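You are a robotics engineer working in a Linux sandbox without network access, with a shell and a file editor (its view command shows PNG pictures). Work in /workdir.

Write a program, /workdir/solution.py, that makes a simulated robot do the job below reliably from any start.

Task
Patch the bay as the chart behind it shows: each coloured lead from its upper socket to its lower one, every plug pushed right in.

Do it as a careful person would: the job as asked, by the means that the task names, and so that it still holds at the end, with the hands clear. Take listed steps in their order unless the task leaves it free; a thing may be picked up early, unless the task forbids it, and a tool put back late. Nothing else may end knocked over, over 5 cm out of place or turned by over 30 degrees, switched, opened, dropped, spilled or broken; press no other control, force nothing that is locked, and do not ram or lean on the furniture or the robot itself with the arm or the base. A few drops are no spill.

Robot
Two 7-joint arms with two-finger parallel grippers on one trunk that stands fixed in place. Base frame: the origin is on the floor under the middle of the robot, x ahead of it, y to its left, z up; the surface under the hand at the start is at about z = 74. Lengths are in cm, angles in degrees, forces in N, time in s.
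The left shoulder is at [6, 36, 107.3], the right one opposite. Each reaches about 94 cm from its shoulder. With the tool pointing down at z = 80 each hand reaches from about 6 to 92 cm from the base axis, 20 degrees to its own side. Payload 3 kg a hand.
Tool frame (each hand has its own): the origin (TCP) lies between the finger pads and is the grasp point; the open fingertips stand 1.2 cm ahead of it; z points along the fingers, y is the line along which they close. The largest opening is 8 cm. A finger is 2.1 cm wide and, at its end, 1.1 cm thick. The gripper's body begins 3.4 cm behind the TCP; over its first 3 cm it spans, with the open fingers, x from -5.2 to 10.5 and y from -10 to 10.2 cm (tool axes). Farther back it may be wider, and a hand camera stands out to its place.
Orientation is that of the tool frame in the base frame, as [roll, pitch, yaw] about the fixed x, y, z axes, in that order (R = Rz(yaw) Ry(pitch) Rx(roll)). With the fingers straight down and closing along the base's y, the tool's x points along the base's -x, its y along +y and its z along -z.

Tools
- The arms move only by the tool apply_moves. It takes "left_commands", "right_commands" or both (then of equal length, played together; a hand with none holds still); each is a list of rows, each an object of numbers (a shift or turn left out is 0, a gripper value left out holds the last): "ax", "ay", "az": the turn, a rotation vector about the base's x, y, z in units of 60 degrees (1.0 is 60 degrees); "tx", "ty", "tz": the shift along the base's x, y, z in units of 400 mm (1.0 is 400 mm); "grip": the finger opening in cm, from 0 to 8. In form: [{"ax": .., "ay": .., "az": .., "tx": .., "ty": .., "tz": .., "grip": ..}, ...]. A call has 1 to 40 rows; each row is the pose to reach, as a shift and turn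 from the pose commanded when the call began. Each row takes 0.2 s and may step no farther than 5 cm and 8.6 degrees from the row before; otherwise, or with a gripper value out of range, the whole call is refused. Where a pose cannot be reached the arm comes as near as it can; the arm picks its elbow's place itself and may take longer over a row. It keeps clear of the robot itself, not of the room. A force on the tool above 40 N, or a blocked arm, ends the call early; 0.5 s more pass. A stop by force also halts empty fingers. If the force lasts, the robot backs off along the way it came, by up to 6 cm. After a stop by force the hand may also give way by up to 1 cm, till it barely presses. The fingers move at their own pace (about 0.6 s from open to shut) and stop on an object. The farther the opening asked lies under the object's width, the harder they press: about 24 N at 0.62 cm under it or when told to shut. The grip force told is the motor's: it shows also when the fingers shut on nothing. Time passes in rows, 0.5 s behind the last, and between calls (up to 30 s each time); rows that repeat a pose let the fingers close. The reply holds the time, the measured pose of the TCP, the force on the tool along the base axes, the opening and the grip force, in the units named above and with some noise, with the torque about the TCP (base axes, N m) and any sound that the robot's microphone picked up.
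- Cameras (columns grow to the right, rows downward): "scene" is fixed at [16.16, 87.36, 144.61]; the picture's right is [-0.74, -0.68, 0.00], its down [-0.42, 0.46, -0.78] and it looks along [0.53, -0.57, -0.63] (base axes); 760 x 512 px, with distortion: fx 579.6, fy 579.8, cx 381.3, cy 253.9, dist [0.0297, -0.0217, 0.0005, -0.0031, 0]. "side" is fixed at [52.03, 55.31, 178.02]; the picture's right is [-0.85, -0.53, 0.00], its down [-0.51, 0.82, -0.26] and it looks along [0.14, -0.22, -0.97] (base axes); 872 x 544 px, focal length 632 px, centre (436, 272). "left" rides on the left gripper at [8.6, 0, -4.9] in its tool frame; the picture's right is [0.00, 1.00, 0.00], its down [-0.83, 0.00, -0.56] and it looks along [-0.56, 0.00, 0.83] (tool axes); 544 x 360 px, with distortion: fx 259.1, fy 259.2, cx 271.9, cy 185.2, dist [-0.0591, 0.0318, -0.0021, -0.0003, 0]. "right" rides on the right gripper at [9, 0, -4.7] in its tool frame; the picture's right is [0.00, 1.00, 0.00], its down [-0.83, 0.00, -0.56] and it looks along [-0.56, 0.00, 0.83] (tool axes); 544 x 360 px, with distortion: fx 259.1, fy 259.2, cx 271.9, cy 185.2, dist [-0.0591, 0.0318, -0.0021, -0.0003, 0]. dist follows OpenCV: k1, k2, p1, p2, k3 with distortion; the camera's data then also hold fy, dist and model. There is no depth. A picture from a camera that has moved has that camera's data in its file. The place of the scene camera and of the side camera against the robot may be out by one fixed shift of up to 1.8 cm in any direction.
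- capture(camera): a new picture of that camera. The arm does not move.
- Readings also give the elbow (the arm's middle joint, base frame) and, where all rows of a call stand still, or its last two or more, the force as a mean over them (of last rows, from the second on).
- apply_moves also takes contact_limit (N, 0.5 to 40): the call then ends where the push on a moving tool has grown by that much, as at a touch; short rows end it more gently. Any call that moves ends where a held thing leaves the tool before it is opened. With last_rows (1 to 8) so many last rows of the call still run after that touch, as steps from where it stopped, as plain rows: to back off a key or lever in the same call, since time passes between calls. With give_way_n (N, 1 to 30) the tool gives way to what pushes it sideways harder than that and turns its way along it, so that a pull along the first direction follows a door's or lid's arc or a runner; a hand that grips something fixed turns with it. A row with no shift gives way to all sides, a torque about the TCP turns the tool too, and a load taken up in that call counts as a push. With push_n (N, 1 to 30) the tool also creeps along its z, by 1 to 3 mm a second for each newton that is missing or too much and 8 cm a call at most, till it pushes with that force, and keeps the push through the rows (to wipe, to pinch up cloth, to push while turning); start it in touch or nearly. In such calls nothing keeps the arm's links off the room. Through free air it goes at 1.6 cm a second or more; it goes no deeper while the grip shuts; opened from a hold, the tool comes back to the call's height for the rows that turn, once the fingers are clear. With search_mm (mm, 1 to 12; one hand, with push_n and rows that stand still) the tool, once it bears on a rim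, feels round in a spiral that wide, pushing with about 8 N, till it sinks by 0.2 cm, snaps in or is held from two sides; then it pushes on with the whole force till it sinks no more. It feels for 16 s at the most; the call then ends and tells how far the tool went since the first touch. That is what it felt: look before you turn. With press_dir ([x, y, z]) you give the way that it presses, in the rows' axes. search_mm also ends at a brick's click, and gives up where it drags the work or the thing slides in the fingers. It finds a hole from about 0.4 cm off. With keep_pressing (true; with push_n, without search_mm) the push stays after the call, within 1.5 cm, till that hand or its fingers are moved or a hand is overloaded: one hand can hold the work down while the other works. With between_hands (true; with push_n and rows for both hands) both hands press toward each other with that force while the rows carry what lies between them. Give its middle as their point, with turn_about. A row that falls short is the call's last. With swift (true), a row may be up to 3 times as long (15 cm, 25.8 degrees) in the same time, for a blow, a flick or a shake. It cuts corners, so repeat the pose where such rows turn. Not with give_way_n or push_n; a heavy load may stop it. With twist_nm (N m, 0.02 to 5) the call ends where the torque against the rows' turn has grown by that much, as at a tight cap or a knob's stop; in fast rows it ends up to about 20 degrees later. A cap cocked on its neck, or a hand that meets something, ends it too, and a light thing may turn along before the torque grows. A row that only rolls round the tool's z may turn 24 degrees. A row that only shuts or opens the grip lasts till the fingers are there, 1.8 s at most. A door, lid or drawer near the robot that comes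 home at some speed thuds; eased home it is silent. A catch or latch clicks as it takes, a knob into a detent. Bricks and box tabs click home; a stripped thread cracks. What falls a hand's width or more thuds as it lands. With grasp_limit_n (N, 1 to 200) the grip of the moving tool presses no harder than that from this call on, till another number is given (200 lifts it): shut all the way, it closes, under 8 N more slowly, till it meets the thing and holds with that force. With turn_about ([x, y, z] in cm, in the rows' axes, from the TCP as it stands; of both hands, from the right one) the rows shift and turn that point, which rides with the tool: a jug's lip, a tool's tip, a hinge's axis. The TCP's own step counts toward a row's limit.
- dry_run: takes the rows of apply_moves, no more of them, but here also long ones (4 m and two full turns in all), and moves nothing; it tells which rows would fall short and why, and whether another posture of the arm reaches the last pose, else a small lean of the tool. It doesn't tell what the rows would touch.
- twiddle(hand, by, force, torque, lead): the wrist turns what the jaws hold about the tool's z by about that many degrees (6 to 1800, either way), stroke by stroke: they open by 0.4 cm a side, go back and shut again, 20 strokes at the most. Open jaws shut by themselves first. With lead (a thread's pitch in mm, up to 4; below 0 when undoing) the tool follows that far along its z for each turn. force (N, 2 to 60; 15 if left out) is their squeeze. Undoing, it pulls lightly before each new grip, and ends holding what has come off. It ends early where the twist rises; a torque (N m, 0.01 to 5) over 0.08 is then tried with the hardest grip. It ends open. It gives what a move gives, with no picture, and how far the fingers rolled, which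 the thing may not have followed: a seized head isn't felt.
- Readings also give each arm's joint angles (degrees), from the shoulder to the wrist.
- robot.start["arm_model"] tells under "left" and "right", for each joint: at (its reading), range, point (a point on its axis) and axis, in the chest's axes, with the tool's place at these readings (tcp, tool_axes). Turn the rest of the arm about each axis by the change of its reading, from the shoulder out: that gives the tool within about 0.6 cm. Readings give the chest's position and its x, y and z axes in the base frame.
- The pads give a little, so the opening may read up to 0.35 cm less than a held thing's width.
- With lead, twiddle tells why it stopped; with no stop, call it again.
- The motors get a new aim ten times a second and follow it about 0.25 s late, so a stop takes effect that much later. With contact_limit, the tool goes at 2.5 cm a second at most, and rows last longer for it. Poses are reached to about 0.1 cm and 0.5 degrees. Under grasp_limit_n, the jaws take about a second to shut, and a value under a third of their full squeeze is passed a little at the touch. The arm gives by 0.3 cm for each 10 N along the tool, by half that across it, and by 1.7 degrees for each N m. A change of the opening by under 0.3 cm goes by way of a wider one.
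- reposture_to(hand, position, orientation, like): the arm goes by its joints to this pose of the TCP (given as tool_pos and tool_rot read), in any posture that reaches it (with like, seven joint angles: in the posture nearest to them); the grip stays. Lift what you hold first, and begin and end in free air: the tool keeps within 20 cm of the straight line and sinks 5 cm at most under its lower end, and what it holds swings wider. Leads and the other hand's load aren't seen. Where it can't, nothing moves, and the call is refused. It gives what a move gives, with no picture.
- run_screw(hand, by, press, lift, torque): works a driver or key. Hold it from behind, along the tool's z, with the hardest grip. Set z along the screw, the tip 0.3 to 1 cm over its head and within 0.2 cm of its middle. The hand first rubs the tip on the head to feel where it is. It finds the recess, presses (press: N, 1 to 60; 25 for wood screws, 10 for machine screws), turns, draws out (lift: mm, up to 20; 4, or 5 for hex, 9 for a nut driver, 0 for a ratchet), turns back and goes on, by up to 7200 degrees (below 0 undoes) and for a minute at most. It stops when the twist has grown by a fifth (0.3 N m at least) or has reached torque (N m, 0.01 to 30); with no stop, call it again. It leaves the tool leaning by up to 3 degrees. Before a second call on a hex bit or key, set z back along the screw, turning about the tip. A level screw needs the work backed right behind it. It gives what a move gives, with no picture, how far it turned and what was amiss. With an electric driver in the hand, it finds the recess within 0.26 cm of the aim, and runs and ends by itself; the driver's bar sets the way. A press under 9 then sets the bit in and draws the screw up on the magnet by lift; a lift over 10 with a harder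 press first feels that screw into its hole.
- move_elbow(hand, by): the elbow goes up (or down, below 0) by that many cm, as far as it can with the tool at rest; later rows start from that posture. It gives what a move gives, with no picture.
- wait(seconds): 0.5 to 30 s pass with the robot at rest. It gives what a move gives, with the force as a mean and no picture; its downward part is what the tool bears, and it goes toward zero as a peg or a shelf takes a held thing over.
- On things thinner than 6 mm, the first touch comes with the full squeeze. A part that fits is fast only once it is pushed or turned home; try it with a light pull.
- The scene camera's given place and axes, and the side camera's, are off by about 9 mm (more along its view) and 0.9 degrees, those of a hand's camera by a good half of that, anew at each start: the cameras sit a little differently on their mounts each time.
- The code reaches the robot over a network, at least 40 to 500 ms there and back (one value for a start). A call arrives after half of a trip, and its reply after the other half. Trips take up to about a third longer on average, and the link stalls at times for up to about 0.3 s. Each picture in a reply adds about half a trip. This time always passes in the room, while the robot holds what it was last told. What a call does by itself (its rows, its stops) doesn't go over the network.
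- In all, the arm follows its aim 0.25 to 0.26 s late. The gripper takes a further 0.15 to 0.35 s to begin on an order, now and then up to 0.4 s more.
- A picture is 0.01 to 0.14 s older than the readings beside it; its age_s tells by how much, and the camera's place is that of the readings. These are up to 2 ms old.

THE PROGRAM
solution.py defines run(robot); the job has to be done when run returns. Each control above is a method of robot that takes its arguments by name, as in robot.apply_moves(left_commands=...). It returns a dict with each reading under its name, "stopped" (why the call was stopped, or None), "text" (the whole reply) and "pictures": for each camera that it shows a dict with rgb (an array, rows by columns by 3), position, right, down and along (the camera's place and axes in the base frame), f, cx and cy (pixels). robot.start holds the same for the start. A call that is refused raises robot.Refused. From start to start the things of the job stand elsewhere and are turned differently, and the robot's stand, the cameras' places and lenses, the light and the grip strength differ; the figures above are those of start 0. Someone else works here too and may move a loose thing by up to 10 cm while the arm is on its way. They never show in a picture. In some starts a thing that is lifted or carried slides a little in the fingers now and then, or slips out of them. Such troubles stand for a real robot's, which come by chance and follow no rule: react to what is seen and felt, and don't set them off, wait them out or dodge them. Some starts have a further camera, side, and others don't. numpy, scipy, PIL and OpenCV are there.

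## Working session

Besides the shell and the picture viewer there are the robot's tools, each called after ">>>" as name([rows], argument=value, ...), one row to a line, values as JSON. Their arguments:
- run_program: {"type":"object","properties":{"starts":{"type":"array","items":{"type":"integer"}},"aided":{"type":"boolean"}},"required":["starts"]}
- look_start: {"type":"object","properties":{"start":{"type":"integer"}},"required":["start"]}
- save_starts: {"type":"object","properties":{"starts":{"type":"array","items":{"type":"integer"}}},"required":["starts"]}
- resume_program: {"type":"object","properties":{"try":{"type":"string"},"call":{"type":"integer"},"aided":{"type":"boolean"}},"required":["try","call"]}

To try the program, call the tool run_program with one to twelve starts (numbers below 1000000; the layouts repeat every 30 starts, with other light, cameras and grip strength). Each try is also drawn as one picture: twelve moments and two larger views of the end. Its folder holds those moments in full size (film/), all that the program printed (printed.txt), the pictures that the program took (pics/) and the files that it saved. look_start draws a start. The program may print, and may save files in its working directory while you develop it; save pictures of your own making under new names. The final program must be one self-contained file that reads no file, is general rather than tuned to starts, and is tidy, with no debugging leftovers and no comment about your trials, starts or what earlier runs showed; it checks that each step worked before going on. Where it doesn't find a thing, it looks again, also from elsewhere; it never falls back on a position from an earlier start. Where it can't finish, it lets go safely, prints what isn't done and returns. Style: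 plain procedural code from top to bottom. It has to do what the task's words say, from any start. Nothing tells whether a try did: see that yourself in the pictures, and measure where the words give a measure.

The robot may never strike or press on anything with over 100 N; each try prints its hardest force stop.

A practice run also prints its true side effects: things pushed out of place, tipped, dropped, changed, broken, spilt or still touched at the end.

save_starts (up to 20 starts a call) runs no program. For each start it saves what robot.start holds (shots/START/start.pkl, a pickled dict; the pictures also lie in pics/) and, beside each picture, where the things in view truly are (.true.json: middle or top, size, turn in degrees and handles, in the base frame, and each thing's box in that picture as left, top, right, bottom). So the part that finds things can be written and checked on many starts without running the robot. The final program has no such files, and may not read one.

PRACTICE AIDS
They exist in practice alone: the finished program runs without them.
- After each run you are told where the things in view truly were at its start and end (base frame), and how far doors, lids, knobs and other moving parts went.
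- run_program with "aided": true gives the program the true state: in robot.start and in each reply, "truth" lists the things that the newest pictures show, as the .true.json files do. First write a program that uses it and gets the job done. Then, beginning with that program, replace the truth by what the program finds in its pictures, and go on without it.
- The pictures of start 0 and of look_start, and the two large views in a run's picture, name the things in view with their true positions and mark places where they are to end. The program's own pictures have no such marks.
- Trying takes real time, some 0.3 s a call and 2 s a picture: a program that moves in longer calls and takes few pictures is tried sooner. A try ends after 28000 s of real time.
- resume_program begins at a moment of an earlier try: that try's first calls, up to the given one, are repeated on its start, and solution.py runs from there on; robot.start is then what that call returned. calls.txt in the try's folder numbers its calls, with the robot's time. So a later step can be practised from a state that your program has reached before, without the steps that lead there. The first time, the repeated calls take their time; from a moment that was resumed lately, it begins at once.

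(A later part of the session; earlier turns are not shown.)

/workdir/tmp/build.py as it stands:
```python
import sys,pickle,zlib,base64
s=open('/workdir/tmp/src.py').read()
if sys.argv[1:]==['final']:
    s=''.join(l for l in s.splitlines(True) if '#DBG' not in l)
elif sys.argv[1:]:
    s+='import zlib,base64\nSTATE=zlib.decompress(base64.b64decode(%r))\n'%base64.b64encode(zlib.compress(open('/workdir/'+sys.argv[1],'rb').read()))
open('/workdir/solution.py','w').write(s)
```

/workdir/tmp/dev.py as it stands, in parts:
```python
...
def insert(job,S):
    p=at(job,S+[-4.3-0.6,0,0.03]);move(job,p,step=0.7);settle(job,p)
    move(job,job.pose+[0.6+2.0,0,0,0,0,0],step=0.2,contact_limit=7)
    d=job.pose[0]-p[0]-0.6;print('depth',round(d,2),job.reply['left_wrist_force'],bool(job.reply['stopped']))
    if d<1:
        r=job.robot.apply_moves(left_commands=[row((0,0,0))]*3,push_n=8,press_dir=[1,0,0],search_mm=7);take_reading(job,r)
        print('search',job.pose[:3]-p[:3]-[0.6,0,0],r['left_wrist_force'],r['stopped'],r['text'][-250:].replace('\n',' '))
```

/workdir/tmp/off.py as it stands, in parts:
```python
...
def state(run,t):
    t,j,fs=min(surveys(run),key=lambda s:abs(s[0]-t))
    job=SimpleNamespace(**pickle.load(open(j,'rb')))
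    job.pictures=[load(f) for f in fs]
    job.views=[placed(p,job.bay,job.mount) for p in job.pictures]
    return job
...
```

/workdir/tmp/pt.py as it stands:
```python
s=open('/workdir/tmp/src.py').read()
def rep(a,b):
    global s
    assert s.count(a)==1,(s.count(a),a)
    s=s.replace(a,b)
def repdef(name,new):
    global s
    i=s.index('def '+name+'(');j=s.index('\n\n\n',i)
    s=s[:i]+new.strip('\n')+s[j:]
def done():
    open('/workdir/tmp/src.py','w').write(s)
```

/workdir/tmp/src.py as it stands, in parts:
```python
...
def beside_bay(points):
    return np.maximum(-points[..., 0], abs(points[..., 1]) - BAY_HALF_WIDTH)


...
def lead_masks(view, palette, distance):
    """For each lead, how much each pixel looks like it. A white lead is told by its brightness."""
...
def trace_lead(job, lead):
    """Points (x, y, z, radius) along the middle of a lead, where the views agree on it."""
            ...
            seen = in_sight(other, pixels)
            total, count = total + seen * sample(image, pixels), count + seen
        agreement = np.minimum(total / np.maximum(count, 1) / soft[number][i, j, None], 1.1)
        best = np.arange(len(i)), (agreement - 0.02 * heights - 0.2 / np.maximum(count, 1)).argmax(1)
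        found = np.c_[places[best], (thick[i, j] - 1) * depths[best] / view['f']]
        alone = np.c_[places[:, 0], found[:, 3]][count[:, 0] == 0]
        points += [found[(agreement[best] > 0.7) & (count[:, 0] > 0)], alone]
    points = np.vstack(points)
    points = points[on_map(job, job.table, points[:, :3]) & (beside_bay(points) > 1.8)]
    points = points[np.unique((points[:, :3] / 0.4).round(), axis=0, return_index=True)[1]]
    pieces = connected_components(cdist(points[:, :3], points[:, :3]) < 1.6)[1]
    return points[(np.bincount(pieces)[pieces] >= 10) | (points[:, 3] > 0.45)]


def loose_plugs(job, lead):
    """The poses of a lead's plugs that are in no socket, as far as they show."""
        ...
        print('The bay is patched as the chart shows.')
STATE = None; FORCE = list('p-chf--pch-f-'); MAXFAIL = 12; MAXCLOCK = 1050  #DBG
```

View /workdir/tmp/v.png

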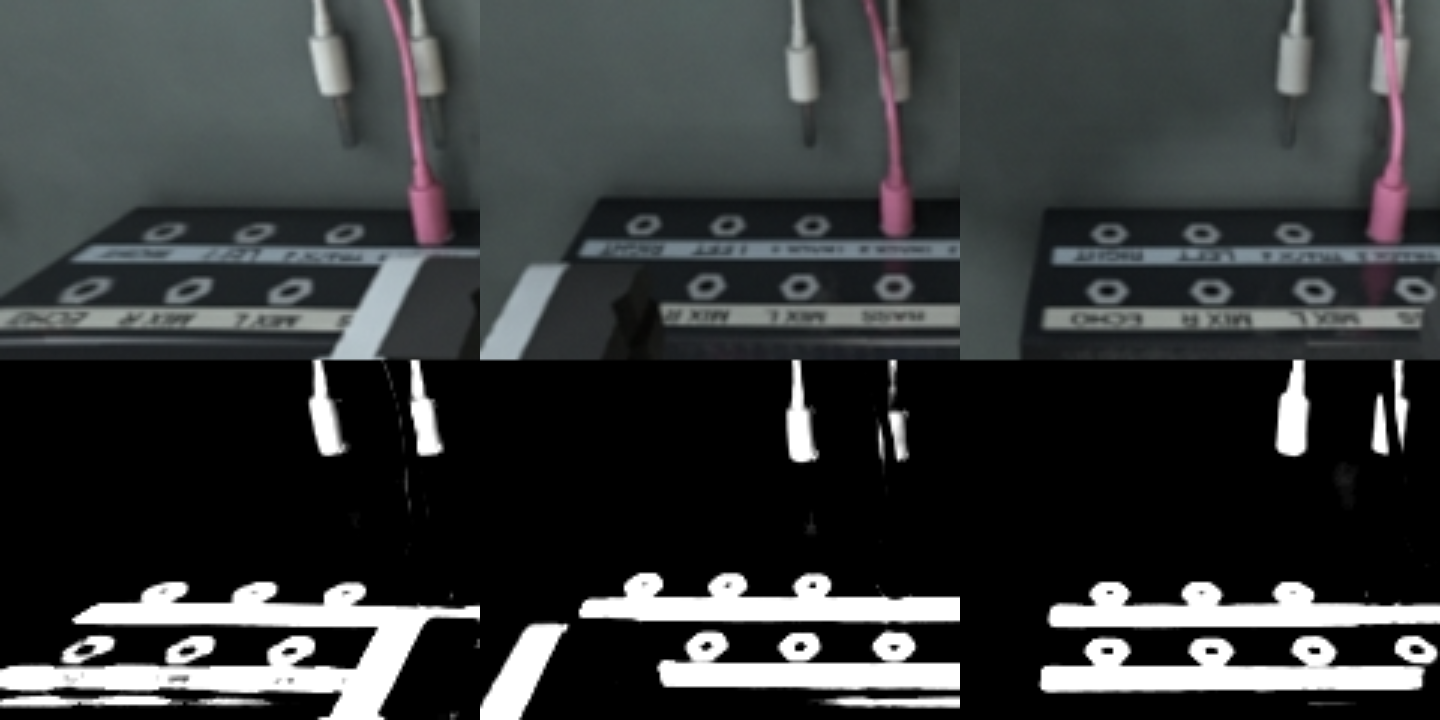

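```bash
cd /workdir; cat > tmp/p4.py <<'P'
import sys; sys.path.insert(0,'/workdir/tmp')
from pt import *
rep("(beside_bay(points) > 1.8)]","(beside_bay(points) > 1.6 + 0.3 * points[:, 2])]")
rep("FORCE = list('p-chf--pch-f-'); MAXFAIL = 12; MAXCLOCK = 1050","FORCE = []; MAXFAIL = 14; MAXCLOCK = 2600")
done()
P
python3 tmp/p4.py; python3 tmp/build.py; python3 - <<'P'
import sys;sys.path.insert(0,'/workdir/tmp')
from off import *
job=state('020_start6',1027.2)
masks=[lead_masks(view, job.palette, 33) for view in job.views]
job.maps=[list(zip(job.views, of_lead)) for of_lead in zip(*masks)]
job.traces=[trace_lead(job,l) for l in range(8)]
print([loose_plugs(job,l) for l in (6,7,3)])
P
```

```text
[[array([-7.54, -6.51,  0.67,  0.08,  0.03])], [array([-18.98,  11.77,   0.91, 101.37,   3.25])], [array([ -20.11,   -4.36,    0.81, -102.03,   -4.49])]]
```

>>> run_program(starts=[36,45,50,51,42,44,38,39,40,41,43,46], aided=true)

```text
start 36: the program ran to its end; ended at 1283 s after 601 calls; force stops 0; side effects: none; picture: runs/021_start36/film.png
truly, at the start (base frame, cm): red patch lead middle [67.0, 56.9, 74.3]; red plug middle [76.5, 59.0, 74.7], turned -90.0 degrees; red plug middle [76.5, 54.7, 74.7], turned -90.0 degrees; orange patch lead middle [67.0, 13.9, 74.3]; orange plug middle [76.5, 16.0, 74.7], turned -90.0 degrees; orange plug middle [76.5, 11.7, 74.7], turned -90.0 degrees; yellow patch lead middle [67.0, 39.7, 74.3]; yellow plug middle [76.5, 41.8, 74.7], turned -90.0 degrees; yellow plug middle [76.5, 37.5, 74.7], turned -90.0 degrees; green patch lead middle [67.0, 22.4, 74.3]; green plug middle [76.5, 24.6, 74.7], turned -90.0 degrees; green plug middle [76.5, 20.3, 74.7], turned -90.0 degrees; blue patch lead middle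 [75.3, 67.9, 74.3]; blue plug middle [84.9, 69.5, 74.7], turned -93.0 degrees; blue plug middle [84.6, 65.2, 74.7], turned -93.0 degrees; purple patch lead middle [72.0, 4.2, 74.3]
truly, at the end (base frame, cm): red patch lead middle [73.8, 46.2, 77.4]; red plug middle [82.8, 50.1, 81.0], turned -90.0 degrees; red plug middle [82.8, 41.7, 76.8], turned -90.0 degrees; orange patch lead middle [74.2, 47.4, 77.1]; orange plug middle [82.8, 45.9, 81.0], turned -90.0 degrees; orange plug middle [82.8, 50.0, 76.8], turned -90.0 degrees; yellow patch lead middle [74.1, 39.7, 77.1]; yellow plug middle [82.8, 37.5, 76.8], turned -90.0 degrees; yellow plug middle [82.8, 41.6, 81.0], turned -90.0 degrees; green patch lead middle [73.8, 41.4, 77.3]; green plug middle [82.8, 45.9, 76.8], turned -90.0 degrees; green plug middle [82.8, 37.5, 81.0], turned -90.0 degrees; blue patch lead middle [74.1, 32.1, 77.8]; blue plug middle [82.8, 29.1, 76.8], turned -90.0 degrees; blue plug middle [82.8, 33.2, 81.0], turned -90.0 degrees; purple patch lead middle [74.0, 27.4, 77.4]
The bay is patched as the chart shows.

start 45: the program ran to its end; ended at 1331 s after 619 calls; force stops 0; side effects: none; picture: runs/021_start45/film.png
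truly, at the start (base frame, cm): red patch lead middle [67.0, 56.9, 74.3]; red plug middle [76.5, 59.0, 74.7], turned -90.0 degrees; red plug middle [76.5, 54.7, 74.7], turned -90.0 degrees; orange patch lead middle [67.9, 12.3, 74.3]; orange plug middle [76.6, 16.4, 74.7], turned -78.0 degrees; orange plug middle [77.5, 12.2, 74.7], turned -78.0 degrees; yellow patch lead middle [67.0, 39.7, 74.3]; yellow plug middle [76.5, 41.8, 74.7], turned -90.0 degrees; yellow plug middle [76.5, 37.5, 74.7], turned -90.0 degrees; green patch lead middle [67.0, 22.4, 74.3]; green plug middle [76.5, 24.6, 74.7], turned -90.0 degrees; green plug middle [76.5, 20.3, 74.7], turned -90.0 degrees; blue patch lead middle [72.4, 73.5, 74.3]; blue plug middle [81.8, 71.3, 74.7], turned -116.0 degrees; blue plug middle [79.9, 67.5, 74.7], turned -116.0 degrees; purple patch lead middle [62.7, 10.8, 74.5]
truly, at the end (base frame, cm): red patch lead middle [73.8, 46.6, 77.5]; red plug middle [82.8, 50.1, 81.0], turned -90.0 degrees; red plug middle [82.8, 41.7, 76.8], turned -90.0 degrees; orange patch lead middle [74.1, 47.8, 77.2]; orange plug middle [82.8, 45.9, 81.0], turned -90.0 degrees; orange plug middle [82.8, 50.0, 76.8], turned -90.0 degrees; yellow patch lead middle [73.9, 40.2, 76.8]; yellow plug middle [82.8, 41.7, 81.0], turned -90.0 degrees; yellow plug middle [82.8, 37.5, 76.8], turned -90.0 degrees; green patch lead middle [73.9, 41.4, 77.0]; green plug middle [82.8, 45.9, 76.8], turned -90.0 degrees; green plug middle [82.8, 37.5, 81.0], turned -90.0 degrees; blue patch lead middle [73.9, 29.8, 77.3]; blue plug middle [82.8, 33.3, 81.0], turned -90.0 degrees; blue plug middle [82.8, 29.1, 76.8], turned -90.0 degrees; purple patch lead middle [74.0, 27.2, 77.6]
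The bay is patched as the chart shows.

start 50: the program ran to its end; ended at 1485 s after 665 calls; force stops 0; side effects: none; picture: runs/021_start50/film.png
truly, at the start (base frame, cm): red patch lead middle [67.0, 56.9, 74.3]; red plug middle [76.5, 59.0, 74.7], turned -90.0 degrees; red plug middle [76.5, 54.7, 74.7], turned -90.0 degrees; orange patch lead middle [68.9, 13.7, 74.3]; orange plug middle [78.4, 15.5, 74.7], turned -92.0 degrees; orange plug middle [78.3, 11.2, 74.7], turned -92.0 degrees; yellow patch lead middle [67.0, 39.7, 74.3]; yellow plug middle [76.5, 41.8, 74.7], turned -90.0 degrees; yellow plug middle [76.5, 37.5, 74.7], turned -90.0 degrees; green patch lead middle [67.0, 22.4, 74.3]; green plug middle [76.5, 24.6, 74.7], turned -90.0 degrees; green plug middle [76.5, 20.3, 74.7], turned -90.0 degrees; blue patch lead middle [69.8, 70.8, 74.3]; blue plug middle [79.0, 73.6, 74.7], turned -86.0 degrees; blue plug middle [79.3, 69.3, 74.7], turned -86.0 degrees; purple patch lead middle [76.1, 8.9, 74.3]
truly, at the end (base frame, cm): red patch lead middle [73.7, 46.0, 77.6]; red plug middle [82.8, 50.1, 81.0], turned -90.0 degrees; red plug middle [82.8, 41.7, 76.8], turned -90.0 degrees; orange patch lead middle [74.4, 46.4, 76.5]; orange plug middle [82.8, 50.1, 76.8], turned -90.0 degrees; orange plug middle [82.8, 45.8, 81.0], turned -90.0 degrees; yellow patch lead middle [74.1, 40.1, 77.3]; yellow plug middle [82.8, 37.5, 76.8], turned -90.0 degrees; yellow plug middle [82.8, 41.6, 81.0], turned -90.0 degrees; green patch lead middle [74.2, 42.3, 77.9]; green plug middle [82.8, 37.5, 81.0], turned -90.0 degrees; green plug middle [82.8, 45.8, 76.8], turned -90.0 degrees; blue patch lead middle [73.6,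 30.6, 78.2]; blue plug middle [82.8, 29.1, 76.8], turned -90.0 degrees; blue plug middle [82.8, 33.3, 81.0], turned 96.0 degrees; purple patch lead middle [74.1, 25.8, 77.8]
The bay is patched as the chart shows.

start 51: the program ran to its end; ended at 1631 s after 707 calls; force stops 1, the hardest at 40 N; side effects: none; picture: runs/021_start51/film.png
truly, at the start (base frame, cm): red patch lead middle [67.0, 56.9, 74.3]; red plug middle [76.5, 59.0, 74.7], turned -90.0 degrees; red plug middle [76.5, 54.7, 74.7], turned -90.0 degrees; orange patch lead middle [73.1, 19.7, 74.8]; orange plug middle [80.3, 14.6, 74.8], turned 65.0 degrees; orange plug middle [78.9, 12.3, 74.7], turned 29.0 degrees; yellow patch lead middle [67.0, 39.7, 74.3]; yellow plug middle [76.5, 41.8, 74.7], turned -90.0 degrees; yellow plug middle [76.5, 37.5, 74.7], turned -90.0 degrees; green patch lead middle [67.2, 21.3, 74.4]; green plug middle [76.5, 24.4, 74.7], turned -83.0 degrees; green plug middle [76.5, 21.2, 74.7], turned -78.0 degrees; blue patch lead middle [70.2, 63.4, 74.3]; blue plug middle [78.0, 69.2, 74.7], turned -66.0 degrees; blue plug middle [79.7, 65.3, 74.7], turned -66.0 degrees; purple patch lead middle [64.0, 7.2, 74.3]
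truly, at the end (base frame, cm): red patch lead middle [74.1, 44.5, 77.4]; red plug middle [82.8, 41.7, 76.8], turned -90.0 degrees; red plug middle [82.8, 50.1, 81.0], turned -90.0 degrees; orange patch lead middle [74.1, 48.1, 78.5]; orange plug middle [82.8, 50.0, 76.8], turned 90.0 degrees; orange plug middle [82.8, 45.9, 81.0], turned -90.0 degrees; yellow patch lead middle [73.9, 40.5, 76.8]; yellow plug middle [82.8, 41.7, 81.0], turned -90.0 degrees; yellow plug middle [82.8, 37.5, 76.8], turned -90.0 degrees; green patch lead middle [74.0, 41.9, 77.0]; green plug middle [82.8, 45.9, 76.8], turned -90.0 degrees; green plug middle [82.8, 37.5, 81.0], turned -90.0 degrees; blue patch lead middle [73.6, 31.5, 77.5]; blue plug middle [82.8, 33.3, 81.0], turned -90.0 degrees; blue plug middle [82.8, 29.1, 76.8], turned -90.0 degrees; purple patch lead middle [74.0, 27.2, 77.6]
The bay is patched as the chart shows.

start 42: the program ran to its end; ended at 1501 s after 676 calls; force stops 0; side effects: none; picture: runs/021_start42/film.png
truly, at the start (base frame, cm): red patch lead middle [67.0, 56.9, 74.5]; red plug middle [76.4, 59.0, 74.7], turned -90.0 degrees; red plug middle [76.5, 54.7, 74.7], turned -90.0 degrees; orange patch lead middle [69.6, 11.5, 74.5]; orange plug middle [78.9, 14.4, 74.7], turned -84.0 degrees; orange plug middle [79.2, 9.8, 74.7], turned -89.0 degrees; yellow patch lead middle [67.0, 39.7, 74.3]; yellow plug middle [76.5, 41.8, 74.7], turned -90.0 degrees; yellow plug middle [76.5, 37.5, 74.7], turned -90.0 degrees; green patch lead middle [65.9, 22.6, 74.3]; green plug middle [75.2, 25.3, 74.7], turned -87.0 degrees; green plug middle [75.4, 21.0, 74.7], turned -87.0 degrees; blue patch lead middle [67.7, 62.9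, 74.5]; blue plug middle [74.0, 70.5, 74.7], turned -51.0 degrees; blue plug middle [76.3, 66.9, 74.7], turned -53.0 degrees; purple patch lead middle [75.7, 7.0, 74.3]
truly, at the end (base frame, cm): red patch lead middle [74.6, 45.7, 77.5]; red plug middle [82.8, 41.7, 76.8], turned -90.0 degrees; red plug middle [82.8, 50.0, 81.0], turned -89.0 degrees; orange patch lead middle [73.8, 47.2, 77.2]; orange plug middle [82.8, 50.1, 76.8], turned -90.0 degrees; orange plug middle [82.8, 45.9, 81.0], turned -90.0 degrees; yellow patch lead middle [74.0, 40.6, 76.7]; yellow plug middle [82.8, 41.7, 81.0], turned -90.0 degrees; yellow plug middle [82.8, 37.5, 76.8], turned -90.0 degrees; green patch lead middle [74.6, 42.9, 77.4]; green plug middle [82.8, 37.5, 81.0], turned -90.0 degrees; green plug middle [82.8, 45.8, 76.8], turned -90.0 degrees; blue patch lead middle [73.5, 31.4, 78.1]; blue plug middle [82.8, 33.3, 81.0], turned -90.0 degrees; blue plug middle [82.8, 29.1, 76.8], turned -90.0 degrees; purple patch lead middle [73.8, 27.5, 78.1]
The bay is patched as the chart shows.

start 44: the program ran to its end; ended at 1723 s after 778 calls; force stops 0; side effects: none; picture: runs/021_start44/film.png
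truly, at the start (base frame, cm): red patch lead middle [75.3, 63.7, 74.3]; red plug middle [84.7, 65.7, 74.7], turned -91.0 degrees; red plug middle [84.7, 61.4, 74.7], turned -91.0 degrees; orange patch lead middle [67.2, 12.8, 74.4]; orange plug middle [76.4, 16.3, 74.7], turned -79.0 degrees; orange plug middle [76.7, 11.9, 74.7], turned -84.0 degrees; yellow patch lead middle [67.0, 39.7, 74.3]; yellow plug middle [76.5, 41.8, 74.7], turned -90.0 degrees; yellow plug middle [76.5, 37.5, 74.7], turned -90.0 degrees; green patch lead middle [67.0, 22.4, 74.3]; green plug middle [76.5, 24.6, 74.7], turned -90.0 degrees; green plug middle [76.5, 20.3, 74.7], turned -90.0 degrees; blue patch lead middle [65.6, 70.0, 74.3]; blue plug middle [75.2, 71.3, 74.7], turned -95.0 degrees; blue plug middle [74.8, 67.0, 74.7], turned -95.0 degrees; purple patch lead middle [74.8, 10.1, 74.9]
truly, at the end (base frame, cm): red patch lead middle [74.0, 47.3, 77.5]; red plug middle [82.8, 50.1, 81.0], turned -90.0 degrees; red plug middle [82.8, 41.7, 76.8], turned -90.0 degrees; orange patch lead middle [75.7, 45.5, 78.0]; orange plug middle [82.8, 50.1, 76.8], turned -90.0 degrees; orange plug middle [82.8, 45.9, 81.0], turned 91.0 degrees; yellow patch lead middle [73.9, 41.2, 77.3]; yellow plug middle [82.8, 41.7, 81.0], turned -90.0 degrees; yellow plug middle [82.8, 37.5, 76.8], turned -90.0 degrees; green patch lead middle [74.3, 40.2, 77.8]; green plug middle [82.8, 37.5, 81.0], turned 89.0 degrees; green plug middle [82.8, 45.9, 76.8], turned -90.0 degrees; blue patch lead middle [73.9, 30.7, 77.7]; blue plug middle [82.8, 33.3, 81.0], turned -90.0 degrees; blue plug middle [82.8, 29.1, 76.8], turned -90.0 degrees; purple patch lead middle [73.6, 26.8, 78.0]
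The bay is patched as the chart shows.

start 38: the program ran to its end; ended at 1682 s after 662 calls; force stops 0; side effects: none; picture: runs/021_start38/film.png
truly, at the start (base frame, cm): red patch lead middle [66.5, 57.9, 74.3]; red plug middle [76.1, 59.0, 74.7], turned -96.0 degrees; red plug middle [75.6, 54.7, 74.7], turned -96.0 degrees; orange patch lead middle [74.2, 6.5, 74.3]; orange plug middle [82.8, 10.1, 74.7], turned -73.0 degrees; orange plug middle [84.0, 6.0, 74.7], turned -73.0 degrees; yellow patch lead middle [67.0, 39.7, 74.3]; yellow plug middle [76.5, 41.8, 74.7], turned -90.0 degrees; yellow plug middle [76.5, 37.5, 74.7], turned -90.0 degrees; green patch lead middle [67.3, 20.5, 74.3]; green plug middle [76.9, 21.7, 74.7], turned -96.0 degrees; green plug middle [76.5, 17.5, 74.7], turned -96.0 degrees; blue patch lead middle [64.8, 68.5, 74.3]; blue plug middle [74.2, 70.8, 74.7], turned -89.0 degrees; blue plug middle [74.3, 66.5, 74.7], turned -89.0 degrees; purple patch lead middle [67.1, 2.3, 74.3]
truly, at the end (base frame, cm): red patch lead middle [74.5, 45.3, 77.3]; red plug middle [82.8, 41.7, 76.8], turned -90.0 degrees; red plug middle [82.8, 50.0, 81.0], turned -90.0 degrees; orange patch lead middle [74.0, 48.3, 76.7]; orange plug middle [82.8, 50.1, 76.8], turned -90.0 degrees; orange plug middle [82.8, 45.9, 81.0], turned -90.0 degrees; yellow patch lead middle [73.9, 41.2, 77.6]; yellow plug middle [82.8, 41.7, 81.0], turned -90.0 degrees; yellow plug middle [82.8, 37.5, 76.8], turned -90.0 degrees; green patch lead middle [74.8, 40.7, 77.0]; green plug middle [82.8, 37.5, 81.0], turned -90.0 degrees; green plug middle [82.8, 45.8, 76.8], turned -90.0 degrees; blue patch lead middle [74.3, 31.2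, 76.7]; blue plug middle [82.8, 29.1, 76.8], turned -90.0 degrees; blue plug middle [82.8, 33.2, 81.0], turned -90.0 degrees; purple patch lead middle [73.9, 27.4, 76.9]
The bay is patched as the chart shows.

start 39: the program ran to its end; ended at 1503 s after 737 calls; force stops 0; side effects: none; picture: runs/021_start39/film.png
truly, at the start (base frame, cm): red patch lead middle [70.5, 58.6, 74.3]; red plug middle [79.8, 61.3, 74.7], turned -87.0 degrees; red plug middle [80.1, 57.0, 74.7], turned -87.0 degrees; orange patch lead middle [67.0, 13.9, 74.3]; orange plug middle [76.5, 16.0, 74.7], turned -90.0 degrees; orange plug middle [76.5, 11.7, 74.7], turned -90.0 degrees; yellow patch lead middle [67.1, 39.7, 74.3]; yellow plug middle [76.5, 41.8, 74.7], turned -90.0 degrees; yellow plug middle [76.5, 37.5, 74.7], turned -90.0 degrees; green patch lead middle [67.1, 22.4, 74.3]; green plug middle [76.5, 24.6, 74.7], turned -90.0 degrees; green plug middle [76.5, 20.3, 74.7], turned -90.0 degrees; blue patch lead middle [70.5, 73.2, 74.3]; blue plug middle [80.1, 71.6, 74.7], turned -113.0 degrees; blue plug middle [78.4, 67.6, 74.7], turned -113.0 degrees; purple patch lead middle [72.7, 3.1, 74.3]
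truly, at the end (base frame, cm): red patch lead middle [76.5, 42.0, 79.3]; red plug middle [82.8, 41.6, 76.8], turned -90.0 degrees; red plug middle [82.8, 50.0, 81.0], turned -89.0 degrees; orange patch lead middle [74.2, 47.4, 77.0]; orange plug middle [82.8, 45.8, 81.0], turned -90.0 degrees; orange plug middle [82.8, 50.0, 76.8], turned -90.0 degrees; yellow patch lead middle [73.8, 40.2, 77.1]; yellow plug middle [82.8, 41.6, 81.0], turned -90.0 degrees; yellow plug middle [82.8, 37.4, 76.8], turned -90.0 degrees; green patch lead middle [74.7, 42.1, 77.2]; green plug middle [82.8, 37.4, 81.0], turned -90.0 degrees; green plug middle [82.8, 45.8, 76.8], turned -90.0 degrees; blue patch lead middle [74.1, 31.3, 77.6]; blue plug middle [82.8, 29.0, 76.8], turned -90.0 degrees; blue plug middle [82.8, 33.2, 81.0], turned -90.0 degrees; purple patch lead middle [74.0, 26.6, 77.6]
undone [14]

start 40: the program ran to its end; ended at 1267 s after 587 calls; force stops 0; side effects: none; picture: runs/021_start40/film.png
truly, at the start (base frame, cm): red patch lead middle [67.0, 56.9, 74.3]; red plug middle [76.5, 59.0, 74.7], turned -90.0 degrees; red plug middle [76.5, 54.7, 74.7], turned -90.0 degrees; orange patch lead middle [69.1, 16.0, 74.3]; orange plug middle [78.6, 14.1, 74.7], turned -114.0 degrees; orange plug middle [76.8, 10.2, 74.7], turned -114.0 degrees; yellow patch lead middle [67.0, 39.7, 74.3]; yellow plug middle [76.5, 41.8, 74.7], turned -90.0 degrees; yellow plug middle [76.5, 37.5, 74.7], turned -90.0 degrees; green patch lead middle [67.0, 22.4, 74.3]; green plug middle [76.5, 24.6, 74.7], turned -90.0 degrees; green plug middle [76.5, 20.3, 74.7], turned -90.0 degrees; blue patch lead middle [72.5, 67.9, 74.3]; blue plug middle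 [81.7, 64.9, 74.7], turned -121.0 degrees; blue plug middle [79.4, 61.2, 74.7], turned -121.0 degrees; purple patch lead middle [65.0, 3.7, 74.3]
truly, at the end (base frame, cm): red patch lead middle [73.9, 46.2, 77.2]; red plug middle [82.8, 50.1, 81.0], turned -90.0 degrees; red plug middle [82.8, 41.7, 76.8], turned -90.0 degrees; orange patch lead middle [74.2, 47.5, 77.0]; orange plug middle [82.8, 45.9, 81.0], turned -90.0 degrees; orange plug middle [82.8, 50.0, 76.8], turned -90.0 degrees; yellow patch lead middle [74.3, 40.0, 77.0]; yellow plug middle [82.8, 37.5, 76.8], turned -90.0 degrees; yellow plug middle [82.8, 41.7, 81.0], turned -90.0 degrees; green patch lead middle [73.9, 41.5, 77.0]; green plug middle [82.8, 45.9, 76.8], turned -90.0 degrees; green plug middle [82.8, 37.5, 81.0], turned -90.0 degrees; blue patch lead middle [73.8, 31.6, 77.0]; blue plug middle [82.8, 33.3, 81.0], turned -90.0 degrees; blue plug middle [82.8, 29.1, 76.8], turned -90.0 degrees; purple patch lead middle [74.0, 27.3, 77.4]
The bay is patched as the chart shows.

start 41: the program ran to its end; ended at 1258 s after 606 calls; force stops 0; side effects: none; picture: runs/021_start41/film.png
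truly, at the start (base frame, cm): red patch lead middle [68.7, 56.6, 74.3]; red plug middle [78.0, 59.4, 74.7], turned -86.0 degrees; red plug middle [78.3, 55.1, 74.7], turned -86.0 degrees; orange patch lead middle [68.9, 14.1, 74.3]; orange plug middle [78.6, 14.9, 74.7], turned -98.0 degrees; orange plug middle [78.0, 10.7, 74.7], turned -98.0 degrees; yellow patch lead middle [67.0, 39.7, 74.3]; yellow plug middle [76.5, 41.8, 74.7], turned -90.0 degrees; yellow plug middle [76.5, 37.5, 74.7], turned -90.0 degrees; green patch lead middle [66.2, 23.5, 74.3]; green plug middle [75.7, 25.3, 74.7], turned -93.0 degrees; green plug middle [75.5, 21.0, 74.7], turned -93.0 degrees; blue patch lead middle [74.2, 66.0, 74.3]; blue plug middle [82.5, 71.0, 74.7], turned -72.0 degrees; blue plug middle [83.8, 66.9, 74.7], turned -72.0 degrees; purple patch lead middle [68.0, 2.3, 74.3]
truly, at the end (base frame, cm): red patch lead middle [74.1, 46.4, 76.8]; red plug middle [82.8, 50.1, 81.0], turned -90.0 degrees; red plug middle [82.8, 41.7, 76.8], turned -90.0 degrees; orange patch lead middle [74.3, 47.2, 76.8]; orange plug middle [82.8, 45.9, 81.0], turned -90.0 degrees; orange plug middle [82.8, 50.0, 76.8], turned -90.0 degrees; yellow patch lead middle [74.2, 40.0, 77.1]; yellow plug middle [82.7, 37.5, 76.8], turned -90.0 degrees; yellow plug middle [82.8, 41.6, 81.0], turned -90.0 degrees; green patch lead middle [73.9, 41.4, 77.1]; green plug middle [82.8, 45.9, 76.8], turned -90.0 degrees; green plug middle [82.8, 37.5, 81.0], turned -90.0 degrees; blue patch lead middle [73.7, 31.6, 77.2]; blue plug middle [82.8, 33.3, 81.0], turned -90.0 degrees; blue plug middle [82.8, 29.1, 76.8], turned -90.0 degrees; purple patch lead middle [74.0, 27.4, 77.5]
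The bay is patched as the chart shows.

start 43: the program ran to its end; ended at 1531 s after 735 calls; force stops 1, the hardest at 40 N; side effects: none; picture: runs/021_start43/film.png
truly, at the start (base frame, cm): red patch lead middle [67.1, 56.8, 74.3]; red plug middle [76.5, 59.0, 74.7], turned -90.0 degrees; red plug middle [76.5, 54.7, 74.7], turned -90.0 degrees; orange patch lead middle [66.1, 14.2, 74.3]; orange plug middle [75.6, 16.0, 74.7], turned -92.0 degrees; orange plug middle [75.4, 11.7, 74.7], turned -92.0 degrees; yellow patch lead middle [67.1, 39.7, 74.3]; yellow plug middle [76.5, 41.8, 74.7], turned -90.0 degrees; yellow plug middle [76.5, 37.5, 74.7], turned -90.0 degrees; green patch lead middle [67.1, 22.4, 74.3]; green plug middle [76.5, 24.6, 74.7], turned -90.0 degrees; green plug middle [76.5, 20.3, 74.7], turned -90.0 degrees; blue patch lead middle [65.8, 70.0, 74.3]; blue plug middle [75.5, 69.2, 74.7], turned -108.0 degrees; blue plug middle [74.2, 65.1, 74.7], turned -108.0 degrees; purple patch lead middle [61.4, 6.8, 74.3]
truly, at the end (base frame, cm): red patch lead middle [75.7, 43.9, 78.7]; red plug middle [82.8, 41.6, 76.8], turned -90.0 degrees; red plug middle [82.8, 50.0, 81.0], turned -90.0 degrees; orange patch lead middle [77.2, 45.0, 80.2]; orange plug middle [82.8, 50.0, 76.8], turned -90.0 degrees; orange plug middle [82.8, 45.8, 81.0], turned -90.0 degrees; yellow patch lead middle [74.2, 38.9, 78.4]; yellow plug middle [82.8, 37.4, 76.8], turned -90.0 degrees; yellow plug middle [82.8, 41.7, 81.0], turned 90.0 degrees; green patch lead middle [75.1, 43.3, 78.7]; green plug middle [82.8, 37.5, 81.0], turned -90.0 degrees; green plug middle [82.8, 45.8, 76.8], turned -90.0 degrees; blue patch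 lead middle [73.7, 31.6, 77.2]; blue plug middle [82.8, 33.2, 81.0], turned -90.0 degrees; blue plug middle [82.8, 29.0, 76.8], turned -90.0 degrees; purple patch lead middle [74.0, 27.3, 77.4]
The bay is patched as the chart shows.

start 46: the program ran to its end; ended at 1362 s after 607 calls; force stops 0; side effects: none; picture: runs/021_start46/film.png
truly, at the start (base frame, cm): red patch lead middle [67.0, 56.9, 74.3]; red plug middle [76.5, 59.0, 74.7], turned -90.0 degrees; red plug middle [76.5, 54.7, 74.7], turned -90.0 degrees; orange patch lead middle [67.0, 13.9, 74.3]; orange plug middle [76.5, 16.0, 74.7], turned -90.0 degrees; orange plug middle [76.5, 11.7, 74.7], turned -90.0 degrees; yellow patch lead middle [67.0, 39.7, 74.3]; yellow plug middle [76.5, 41.8, 74.7], turned -90.0 degrees; yellow plug middle [76.5, 37.5, 74.7], turned -90.0 degrees; green patch lead middle [67.0, 22.4, 74.3]; green plug middle [76.5, 24.6, 74.7], turned -90.0 degrees; green plug middle [76.5, 20.3, 74.7], turned -90.0 degrees; blue patch lead middle [67.5, 73.2, 74.3]; blue plug middle [76.8, 70.4, 74.7], turned -120.0 degrees; blue plug middle [74.6, 66.6, 74.7], turned -120.0 degrees; purple patch lead middle [69.5, -3.6, 74.3]
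truly, at the end (base frame, cm): red patch lead middle [73.9, 46.3, 76.9]; red plug middle [82.8, 50.1, 81.0], turned -90.0 degrees; red plug middle [82.7, 41.7, 76.8], turned -90.0 degrees; orange patch lead middle [74.3, 47.3, 76.9]; orange plug middle [82.8, 45.9, 81.0], turned -90.0 degrees; orange plug middle [82.8, 50.0, 76.8], turned -90.0 degrees; yellow patch lead middle [74.1, 40.3, 77.3]; yellow plug middle [82.8, 37.5, 76.8], turned -90.0 degrees; yellow plug middle [82.8, 41.6, 81.0], turned -90.0 degrees; green patch lead middle [74.0, 41.2, 76.8]; green plug middle [82.8, 45.9, 76.8], turned -90.0 degrees; green plug middle [82.8, 37.5, 81.0], turned -90.0 degrees; blue patch lead middle [73.7, 31.6, 77.2]; blue plug middle [82.8, 33.3, 81.0], turned -90.0 degrees; blue plug middle [82.8, 29.1, 76.8], turned -90.0 degrees; purple patch lead middle [74.0, 27.3, 77.4]
The bay is patched as the chart shows.
```

```bash
cd /workdir; cp tmp/src.py tmp/src_v4.py; for s in 39 43 51 44; do bash tmp/sm.sh 021_start$s | grep -v "^==" | sed "s/^/$s /" | cut -c1-190; done; for s in 36 45 50 42 38 40 41 46; do bash tmp/sm.sh 021_start$s | grep -E "<<<|half" | sed "s/^/$s /" | cut -c1-190; done
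```

```text
39 32.2 s3 l2 at(-8,2,0.7,1,0) 0.83 STOP@91.5 d1.11 p1.5 pin(1.5,0.05,-0.02) home 0.96 home 0.04s 
39 117.9 s2 l0 at(-4,26,0.7,2,0) 0.95 STOP@185.3 d1.35 p1.81 pin(1.81,-0.,-0.08) home 0.03s 
39 208.7 s1 l3 at(-8,-15,0.7,2,0) 0.87 STOP@270.9 d1.32 p1.79 pin(1.79,-0.01,-0.08) home 0.04s 
39 297.2 s11 l3 at(-18,26,0.7,99,-0) 0.95 STOP@346.0 d1.21 p1.64 pin(1.64,0.03,-0.04) home 0.98 home 0.01s 
39 374.5 s10 l2 at(-18,17,0.8,101,-2) 0.93 STOP@412.0 d0.17 p0.96 pin(0.96,-0.,-0.03) rock(1.2,-2.7) rock(1.27,-5.6) rock(1.34,-8.7) rock(1.63,-0.) home 1.16 home 0.01s 
39 445.6 s7 l6 at(-8,-2,0.7,1,0) 0.32 d1.61 pin(1.61,0.09,-0.08) home 1.08 home 0.04s 
39 531.5 s4 l7 at(-9,14,0.7,8,0) 0.92 STOP@589.6 d1.09 p1.25 pin(1.25,-0.02,-0.08) rock(1.49,-3.2) home 0.04s 
39 615.4 s0 l1 at(-8,-24,0.7,1,-0) 0.87 STOP@680.0 d1.32 p1.7 pin(1.7,0.04,-0.) home 0.98 home 0.04s 
39 706.5 s9 l1 at(-18,29,0.7,95,0) 0.93 STOP@757.9 d1.28 p1.76 pin(1.76,0.02,0.02) home 0.97 home 0.03s 
39 784.1 s8 l0 at(-16,-8,0.7,-110,0) 0.93 STOP@826.1 d1.3 p1.75 pin(1.75,0.04,-0.02) home 1.08 home 0.01s 
39 851.8 s5 l4 shift7.3 CC0.92 park   <<<<<
39 920.2 s5 l4 at(-12,20,0.7,-39,-0) 0.96 STOP@982.0 d1.12 p1.27 pin(1.27,-0.01,-0.09) rock(1.57,-2.9) home 0.02s 
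39 1007.8 s12 l4 at(-18,-21,0.7,-87,-0) 0.92 STOP@1048.9 d1.42 p1.79 pin(1.79,0.09,-0.08) home 1.02 home 0.02s 
39 1076.0 s6 l5 at(-4,-27,0.7,26,-0) 0.95 STOP@1132.9 d1.31 p1.74 pin(1.74,0.02,-0.03) home 1.01 home 0.03s 
39 1159.2 s13 l5 at(-18,-25,0.7,-93,-0) 0.92 STOP@1197.5 d1.38 p1.81 pin(1.81,0.06,-0.) home 0.0s 
39 1221.3 s15 l7 at(-23,8,0.7,-180,-0) 0.93 STOP@1262.3 d-0.01 p-0. SEARCH pin(0.91,0.11,0.28) rock(0.97,2.3) rock(1.29,5.2) rock(1.42,8.2) rock(1.65,0.) home 0.89 home 0.07s 
39 1300.5 s14 l6 shift23.8   <<<<<
39 1312.5 s14 l6 shift23.5   <<<<<
39 1325.0 s14 l6 shift26.8   <<<<<
39 1337.5 s14 l6 shift22.8   <<<<<
39 1349.1 s14 l6 shift21.1 CC0.77 park STOP@1370.3 STOP@1373.2   <<<<<
39 1386.4 s14 l6 shift25.7   <<<<<
39 1398.9 s14 l6 shift None   <<<<<
39 1411.2 s14 l6 shift24.2 CC0.15   <<<<<
39 1432.0 s14 l6 shift None   <<<<<
39 1444.8 s14 l6 shift34.4 CC0.41   <<<<<
39 1464.9 s14 l6 shift None   <<<<<
39 1479.2 s14 l6 shift36.6 CC0.14   <<<<<
43 34.0 s4 l7 at(-8,11,0.7,-1,1) 0.96 STOP@92.5 d1.26 p1.75 pin(1.75,0.02,-0.02) home 0.06s 
43 116.8 s0 l1 at(-9,-19,0.7,-1,-0) 0.93 STOP@177.4 d1.36 p1.78 pin(1.78,0.02,-0.03) home 0.91 home -0.03s 
43 205.5 s1 l3 at(-8,-15,0.7,-1,-0) 0.94 d1.69 pin(1.69,0.02,-0.06) home 1.02 home -0.04s 
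43 293.0 s9 l1 at(-21,1,0.9,-108,-8) 0.9 STOP@336.3 d1.4 p1.88 pin(1.88,-0.,0.03) home -0.03s 
43 361.2 s3 l2 at(-8,6,0.7,-1,2) 0.88 STOP@418.3 d0.3 p1.08 pin(1.08,0.06,-0.09) rock(1.48,-3.) home 1.02 home -0.01s 
43 446.4 s2 l0 at(-7,24,0.8,-1,2) 0.94 STOP@508.1 d1.39 p1.86 pin(1.86,0.02,0.04) home -0.03s 
43 531.8 s8 l0 shift9.5 CC1.0   <<<<<
43 566.2 s8 l0 shift8.9 CC0.63 STOP@586.1   <<<<<
43 602.3 s8 l0 shift14.0 at(-18,-9,0.7,-98,-0) 0.9 STOP@649.8 d0.34 p0.49 SEARCH pin(1.29,0.06,-0.22) rock(1.3,-5.1) rock(1.35,-7.9) rock(1.4,-10.9) rock(1.49,-2.2) home -0.06s 
43 681.6 s10 l2 shift23.0   <<<<<
43 698.1 s10 l2 shift18.7   <<<<<
43 716.4 s10 l2 shift19.6   <<<<<
43 733.8 s11 l3 at(-17,25,0.8,119,-1) 0.96 STOP@779.9 d1.19 p1.61 pin(1.61,0.02,0.) home 0.03s 
43 804.0 s10 l2 shift7.7 CC0.99 park   <<<<<
43 847.1 s10 l2 shift5.2 CC0.97 park STOP@872.6 STOP@874.5   <<<<<
43 889.6 s10 l2 shift4.3 CC0.98 park STOP@910.0 STOP@912.1   <<<<<
43 925.3 s10 l2 shift4.3 CC0.9 park STOP@953.1 STOP@954.9   <<<<<
43 969.8 s10 l2 at(-15,16,0.8,-34,-4) 0.93 STOP@1004.8 d0.99 p1.08 pin(1.08,0.03,-0.1) rock(1.25,-3.24) rock(1.44,-6.24) rock(1.53,-9.14) home 0.02s 
43 1034.5 s7 l6 at(-7,-6,0.7,-0,-2) 0.58 STOP@1089.3 d1.28 p1.81 pin(1.81,0.02,-0.03) home 0.1s 
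43 1113.2 s5 l4 at(-10,30,0.7,-18,-0) 0.93 d1.68 pin(1.68,0.01,0.06) home 1.05 home 0.03s 
43 1195.5 s12 l4 shift13.2 at(-18,9,0.7,98,-1) 0.91 STOP@1215.4 STOP@1231.0 d1.17 p1.18 pin(1.18,0.01,0.02) rock(1.17,2.8) rock(1.12,6.2) rock(1.09,9.1) rock(1.24,0.4) rock(1.32,-3.) rock(1.
43 1264.0 s6 l5 at(-13,-29,0.7,-15,-0) 0.89 STOP@1319.4 d1.3 p1.77 pin(1.77,-0.02,-0.) home 0.07s 
43 1344.0 s13 l5 at(-18,-25,0.7,-96,0) 0.86 STOP@1384.5 d1.33 p1.85 pin(1.85,0.01,-0.03) home 0.0s 
43 1408.8 s14 l6 at(-19,-0,0.8,95,-1) 0.74 STOP@1443.4 d1.16 p1.58 pin(1.58,0.02,-0.17) home 1.17 home -0.01s 
43 1469.3 s15 l7 at(-17,12,0.7,87,-0) 0.97 STOP@1508.1 d1.2 p1.66 pin(1.66,-0.,0.05) home 0.07s 
51 40.9 s4 l7 at(-8,15,0.7,-3,-0) 0.97 STOP@105.3 d1.09 p1.38 pin(1.38,-0.04,-0.09) rock(1.69,-3.) home 1.15 home -0.03s 
51 137.5 s3 l2 at(-8,2,0.7,-2,0) 0.94 STOP@198.5 d1.22 p1.23 pin(1.23,0.04,-0.22) rock(1.59,-2.9) home 1.02 home -0.03s 
51 228.7 s2 l0 at(-8,24,0.7,-2,0) 0.96 STOP@294.5 d1.3 p1.71 pin(1.71,0.02,0.07) home -0.01s 
51 320.6 s1 l3 at(-8,-11,0.8,5,-8) 0.93 STOP@380.5 d0.04 p0.08 SEARCH pin(0.67,0.36,-0.67) rock(0.61,-3.08) rock(0.57,-6.08) rock(0.54,-9.28) rock(0.68,0.22) rock(0.75,3.02) rock(0.88,6.12) 
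51 465.9 s1 l3 at(-6,14,0.7,6,-0) 0.91 d1.7 pin(1.7,-0.04,0.04) home -0.02s 
51 549.2 s11 l3 shift4.1 CC0.88   <<<<<
51 585.5 s11 l3 shift4.8 CC1.0   <<<<<
51 625.1 s11 l3 shift13.7 at(-20,-4,0.7,-97,0) 0.78 d1.57 pin(1.57,0.03,-0.09) home -0.01s 
51 691.9 s10 l2 at(-20,15,0.8,108,-2) 0.93 d1.53 p1.85 pin(1.85,0.02,-0.03) home -0.02s 
51 760.2 s7 l6 at(-8,-7,0.7,-1,-0) 0.72 STOP@821.4 d1.36 p1.78 pin(1.78,0.01,-0.03) home -0.02s 
51 848.2 s5 l4 at(-4,29,0.7,22,0) 0.96 STOP@872.6 STOP@913.8 d1.3 p1.75 pin(1.75,-0.05,0.01) home -0.02s 
51 940.1 s12 l4 at(-18,9,0.8,99,-0) 0.94 d1.63 pin(1.63,0.03,0.02) home 1.08 home -0.05s 
51 1005.2 s6 l5 at(-11,-31,0.7,-31,-0) 0.96 STOP@1064.8 d1.33 p1.82 pin(1.82,-0.01,-0.02) home -0.07s 
51 1091.0 s13 l5 at(-18,-26,0.7,-102,0) 0.87 STOP@1135.9 d1.4 p1.84 pin(1.84,0.02,-0.02) home -0.03s 
51 1161.8 s14 l6 at(-19,1,0.7,99,0) 0.73 STOP@1199.6 d0.19 p0.71 pin(0.71,0.03,-0.05) rock(1.16,-2.7) rock(1.26,-5.8) rock(1.34,-8.7) rock(1.54,-0.1) home 1.12 home -0.05s 
51 1235.4 s15 l7 at(-18,-15,0.8,-107,-0) 0.96 STOP@1272.8 d1.37 p1.83 pin(1.83,0.03,0.03) home -0.04s 
51 1298.9 s0 l1 shift4.5 CC0.98 park   <<<<<
51 1371.2 s0 l1 at(-10,-25,0.7,-11,0) 0.97 STOP@1428.2 d1.37 p1.77 pin(1.77,-0.04,-0.) home -0.02s 
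51 1454.4 s9 l1 at(-19,5,0.7,-114,0) 0.91 d1.69 pin(1.69,0.01,-0.05) home 1.01 home -0.02s 
51 1515.9 s8 l0 shift7.4 at(-14,-6,0.7,-104,3) 0.8 park   <<<<<
51 1561.0 s8 l0 at(-21,-10,0.7,-121,0) 0.92 STOP@1603.7 d1.21 p1.61 pin(1.61,0.01,-0.01) home -0.04s 
44 35.7 s4 l7 at(-8,11,0.7,0,0) 0.93 STOP@96.5 d1.25 p1.7 pin(1.7,0.07,-0.03) home 1.16 home -0.0s 
44 125.4 s1 l3 at(-8,-15,0.7,-1,0) 0.96 d1.69 pin(1.69,0.01,-0.02) home 0.04s 
44 217.6 s0 l1 at(-8,-19,0.8,10,2) 0.83 STOP@281.4 d-0.35 p0.43 SEARCH pin(1.5,0.01,-0.09) home 0.05s 
44 309.7 s9 l1 shift3.0 at(-20,25,0.7,115,-0) 0.93 park STOP@352.4   <<<<<
44 368.6 s9 l1 at(-21,35,0.8,109,-0) 0.93 d1.7 pin(1.7,0.05,-0.01) home 0.09s 
44 441.3 s3 l2 at(-8,2,0.7,-2,1) 0.92 STOP@498.4 d0.15 p0.21 SEARCH pin(1.29,0.02,-0.25) rock(1.62,-1.5) home 0.01s 
44 527.8 s2 l0 at(1,26,0.7,-0,0) 0.92 STOP@588.2 d0.98 p1.42 pin(1.42,-0.05,0.05) rock(1.48,2.8) home 1.04 home 0.01s 
44 620.0 s8 l0 shift12.9 at(-20,22,0.9,96,-0) 0.93 d1.62 pin(1.62,0.04,0.12) home 0.98 home 0.03s 
44 690.1 s10 l2 shift9.6 at(-18,16,0.9,91,-2) 0.93 STOP@714.8   <<<<<
44 732.9 s10 l2 shift11.4 at(-17,16,0.8,102,-4) 0.73 STOP@757.0 STOP@759.8 STOP@776.2 d1.07 p1.18 pin(1.18,0.03,0.03) rock(1.16,2.49) rock(1.11,5.69) rock(1.06,8.69) rock(1.22,-0.01) rock(1.
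44 811.5 s11 l3 shift8.5 CC0.89 park STOP@842.3 STOP@844.3   <<<<<
44 859.5 s11 l3 shift32.6   <<<<<
44 872.9 s11 l3 shift7.6 CC0.86 STOP@889.5 park STOP@900.1   <<<<<
44 920.5 s11 l3 shift6.5 CC0.94 STOP@940.7 park STOP@954.2   <<<<<
44 975.6 s11 l3 at(-18,13,0.7,-84,-1) 0.82 d1.68 pin(1.68,0.06,-0.02) home 0.03s 
44 1039.0 s7 l6 at(-8,-7,0.7,-2,-0) 0.73 STOP@1097.1 d1.42 p1.84 pin(1.84,0.03,-0.1) home 1.15 home -0.02s 
44 1124.7 s5 l4 at(-9,32,0.7,-6,0) 0.96 STOP@1184.2 d1.34 p1.81 pin(1.81,0.,-0.01) home -0.01s 
44 1209.5 s12 l4 at(-19,9,0.8,95,-0) 0.92 STOP@1246.0 d1.28 p1.72 pin(1.72,0.01,-0.05) home 0.04s 
44 1271.3 s6 l5 shift3.5 at(-1,-30,0.7,-44,0) 0.92 park   <<<<<
44 1347.7 s6 l5 at(-7,-22,0.7,-3,-0) 0.97 STOP@1401.7 d0.31 p1.08 pin(1.08,0.05,-0.06) rock(1.4,-3.3) rock(1.51,-6.4) home 1.04 home -0.01s 
44 1433.2 s13 l5 at(-18,-23,0.7,-114,-0) 0.9 STOP@1472.2 d1.19 p1.66 pin(1.66,0.04,-0.05) home 0.01s 
44 1497.9 s14 l6 shift3.7 at(-17,-0,0.7,99,-0) 0.75 park   <<<<<
44 1542.8 s14 l6 at(-21,-5,0.9,111,-2) 0.73 STOP@1577.2 d0.51 p1.03 pin(1.03,0.03,0.07) rock(1.06,3.05) rock(1.04,5.86) rock(1.03,8.85) rock(1.19,-0.05) rock(1.61,-2.65) home 0.98 home -0.04
44 1612.8 s15 l7 shift4.4 CC0.97 park   <<<<<
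44 1655.7 s15 l7 at(-21,11,0.8,108,1) 0.93 STOP@1697.9 d1.35 p1.79 pin(1.79,0.02,-0.01) home -0.0s 
36 793.9 s5 l4 shift5.2 CC0.98 park   <<<<<
45 661.9 s11 l3 shift3.0 at(-19,-6,0.8,-110,-5) 0.91 park   <<<<<
45 857.1 s5 l4 shift8.0 CC0.95 STOP@880.9 park   <<<<<
50 683.8 s11 l3 shift5.2 CC0.94 park   <<<<<
50 879.6 s5 l4 shift4.4 CC0.97 park   <<<<<
50 1207.8 s13 l5 shift3.0 at(-20,3,0.8,92,-1) 0.93 park   <<<<<
50 1312.3 s14 l6 shift4.0 CC0.91 park   <<<<<
42 556.1 s8 l0 shift5.0 CC0.95 STOP@575.7 park   <<<<<
42 743.0 s11 l3 shift3.0 at(-17,22,0.8,122,-1) 0.95 park   <<<<<
42 947.4 s5 l4 shift3.2 at(-8,33,0.7,45,-0) 0.93 park   <<<<<
42 1261.5 s13 l5 shift3.0 at(-20,4,0.8,101,-1) 0.93 park   <<<<<
38 648.2 s15 l7 at(-20,12,0.7,110,-0) 0.94   <<<<<
38 856.6 s13 l5 shift4.0 CC0.99   <<<<<
38 898.7 s13 l5 shift4.6 CC0.95 park   <<<<<
38 1549.2 s8 l0 shift4.5 at(-15,-6,0.9,-100,-0) 0.93 park   <<<<<
41 879.6 s12 l4 shift10.3   <<<<<
41 1151.9 s15 l7 shift3.0 at(-15,12,0.8,85,2) 0.93 park   <<<<<
46 1245.2 s15 l7 shift3.0 at(-16,12,0.8,91,3) 0.93 park   <<<<<
```

```bash
cd /workdir; python3 tmp/tm.py 3 021_start39:440:620 021_start39:850:925 021_start39:1070:1080 021_start39:1220:1302 021_start39:1380:1390 ; cat tmp/sv.py | head -20
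```

```text
# sv.py run t0 t1 [station indexes] [cols] [width]: sheet of survey pictures
import sys,re,glob,cv2,numpy as np,json,os
run=sys.argv[1];t0,t1=float(sys.argv[2]),float(sys.argv[3])
want=[int(c) for c in (sys.argv[4] if len(sys.argv)>4 else '2')]
cols=int(sys.argv[5]) if len(sys.argv)>5 else 3;W=int(sys.argv[6]) if len(sys.argv)>6 else 544
d=f'/workdir/runs/{run}'
calls={int(l.split()[0]):(float(l.split()[1]),l.split()[3]) for l in open(d+'/calls.txt')}
pics=sorted(glob.glob(d+'/pics/*_left.png'),key=lambda f:int(os.path.basename(f).split('_')[0]))[1:]
caps=[t for n,(t,k) in sorted(calls.items()) if k=='capture']
caps=caps[-len(pics):]
T=[float(l.split()[1]) for l in open(d+'/log.txt') if l.startswith('survey')]
ims=[]
for t in T:
    if t0<=t<=t1:
        k=max(i for i,c in enumerate(caps) if c<=t+0.6)
        fs=pics[k-4:k+1]
        fs.sort(key=lambda f:-json.load(open(f[:-3]+'json'))['position'][1])
        for w in want:
            im=cv2.imread(fs[w]);im=cv2.resize(im,(W,W*360//544),interpolation=cv2.INTER_AREA if W<544 else cv2.INTER_CUBIC)
            cv2.putText(im,f'{t} {os.path.basename(fs[w])[:-9]}',(3,14),0,0.5,(0,255,255),1);ims.append(im)
```

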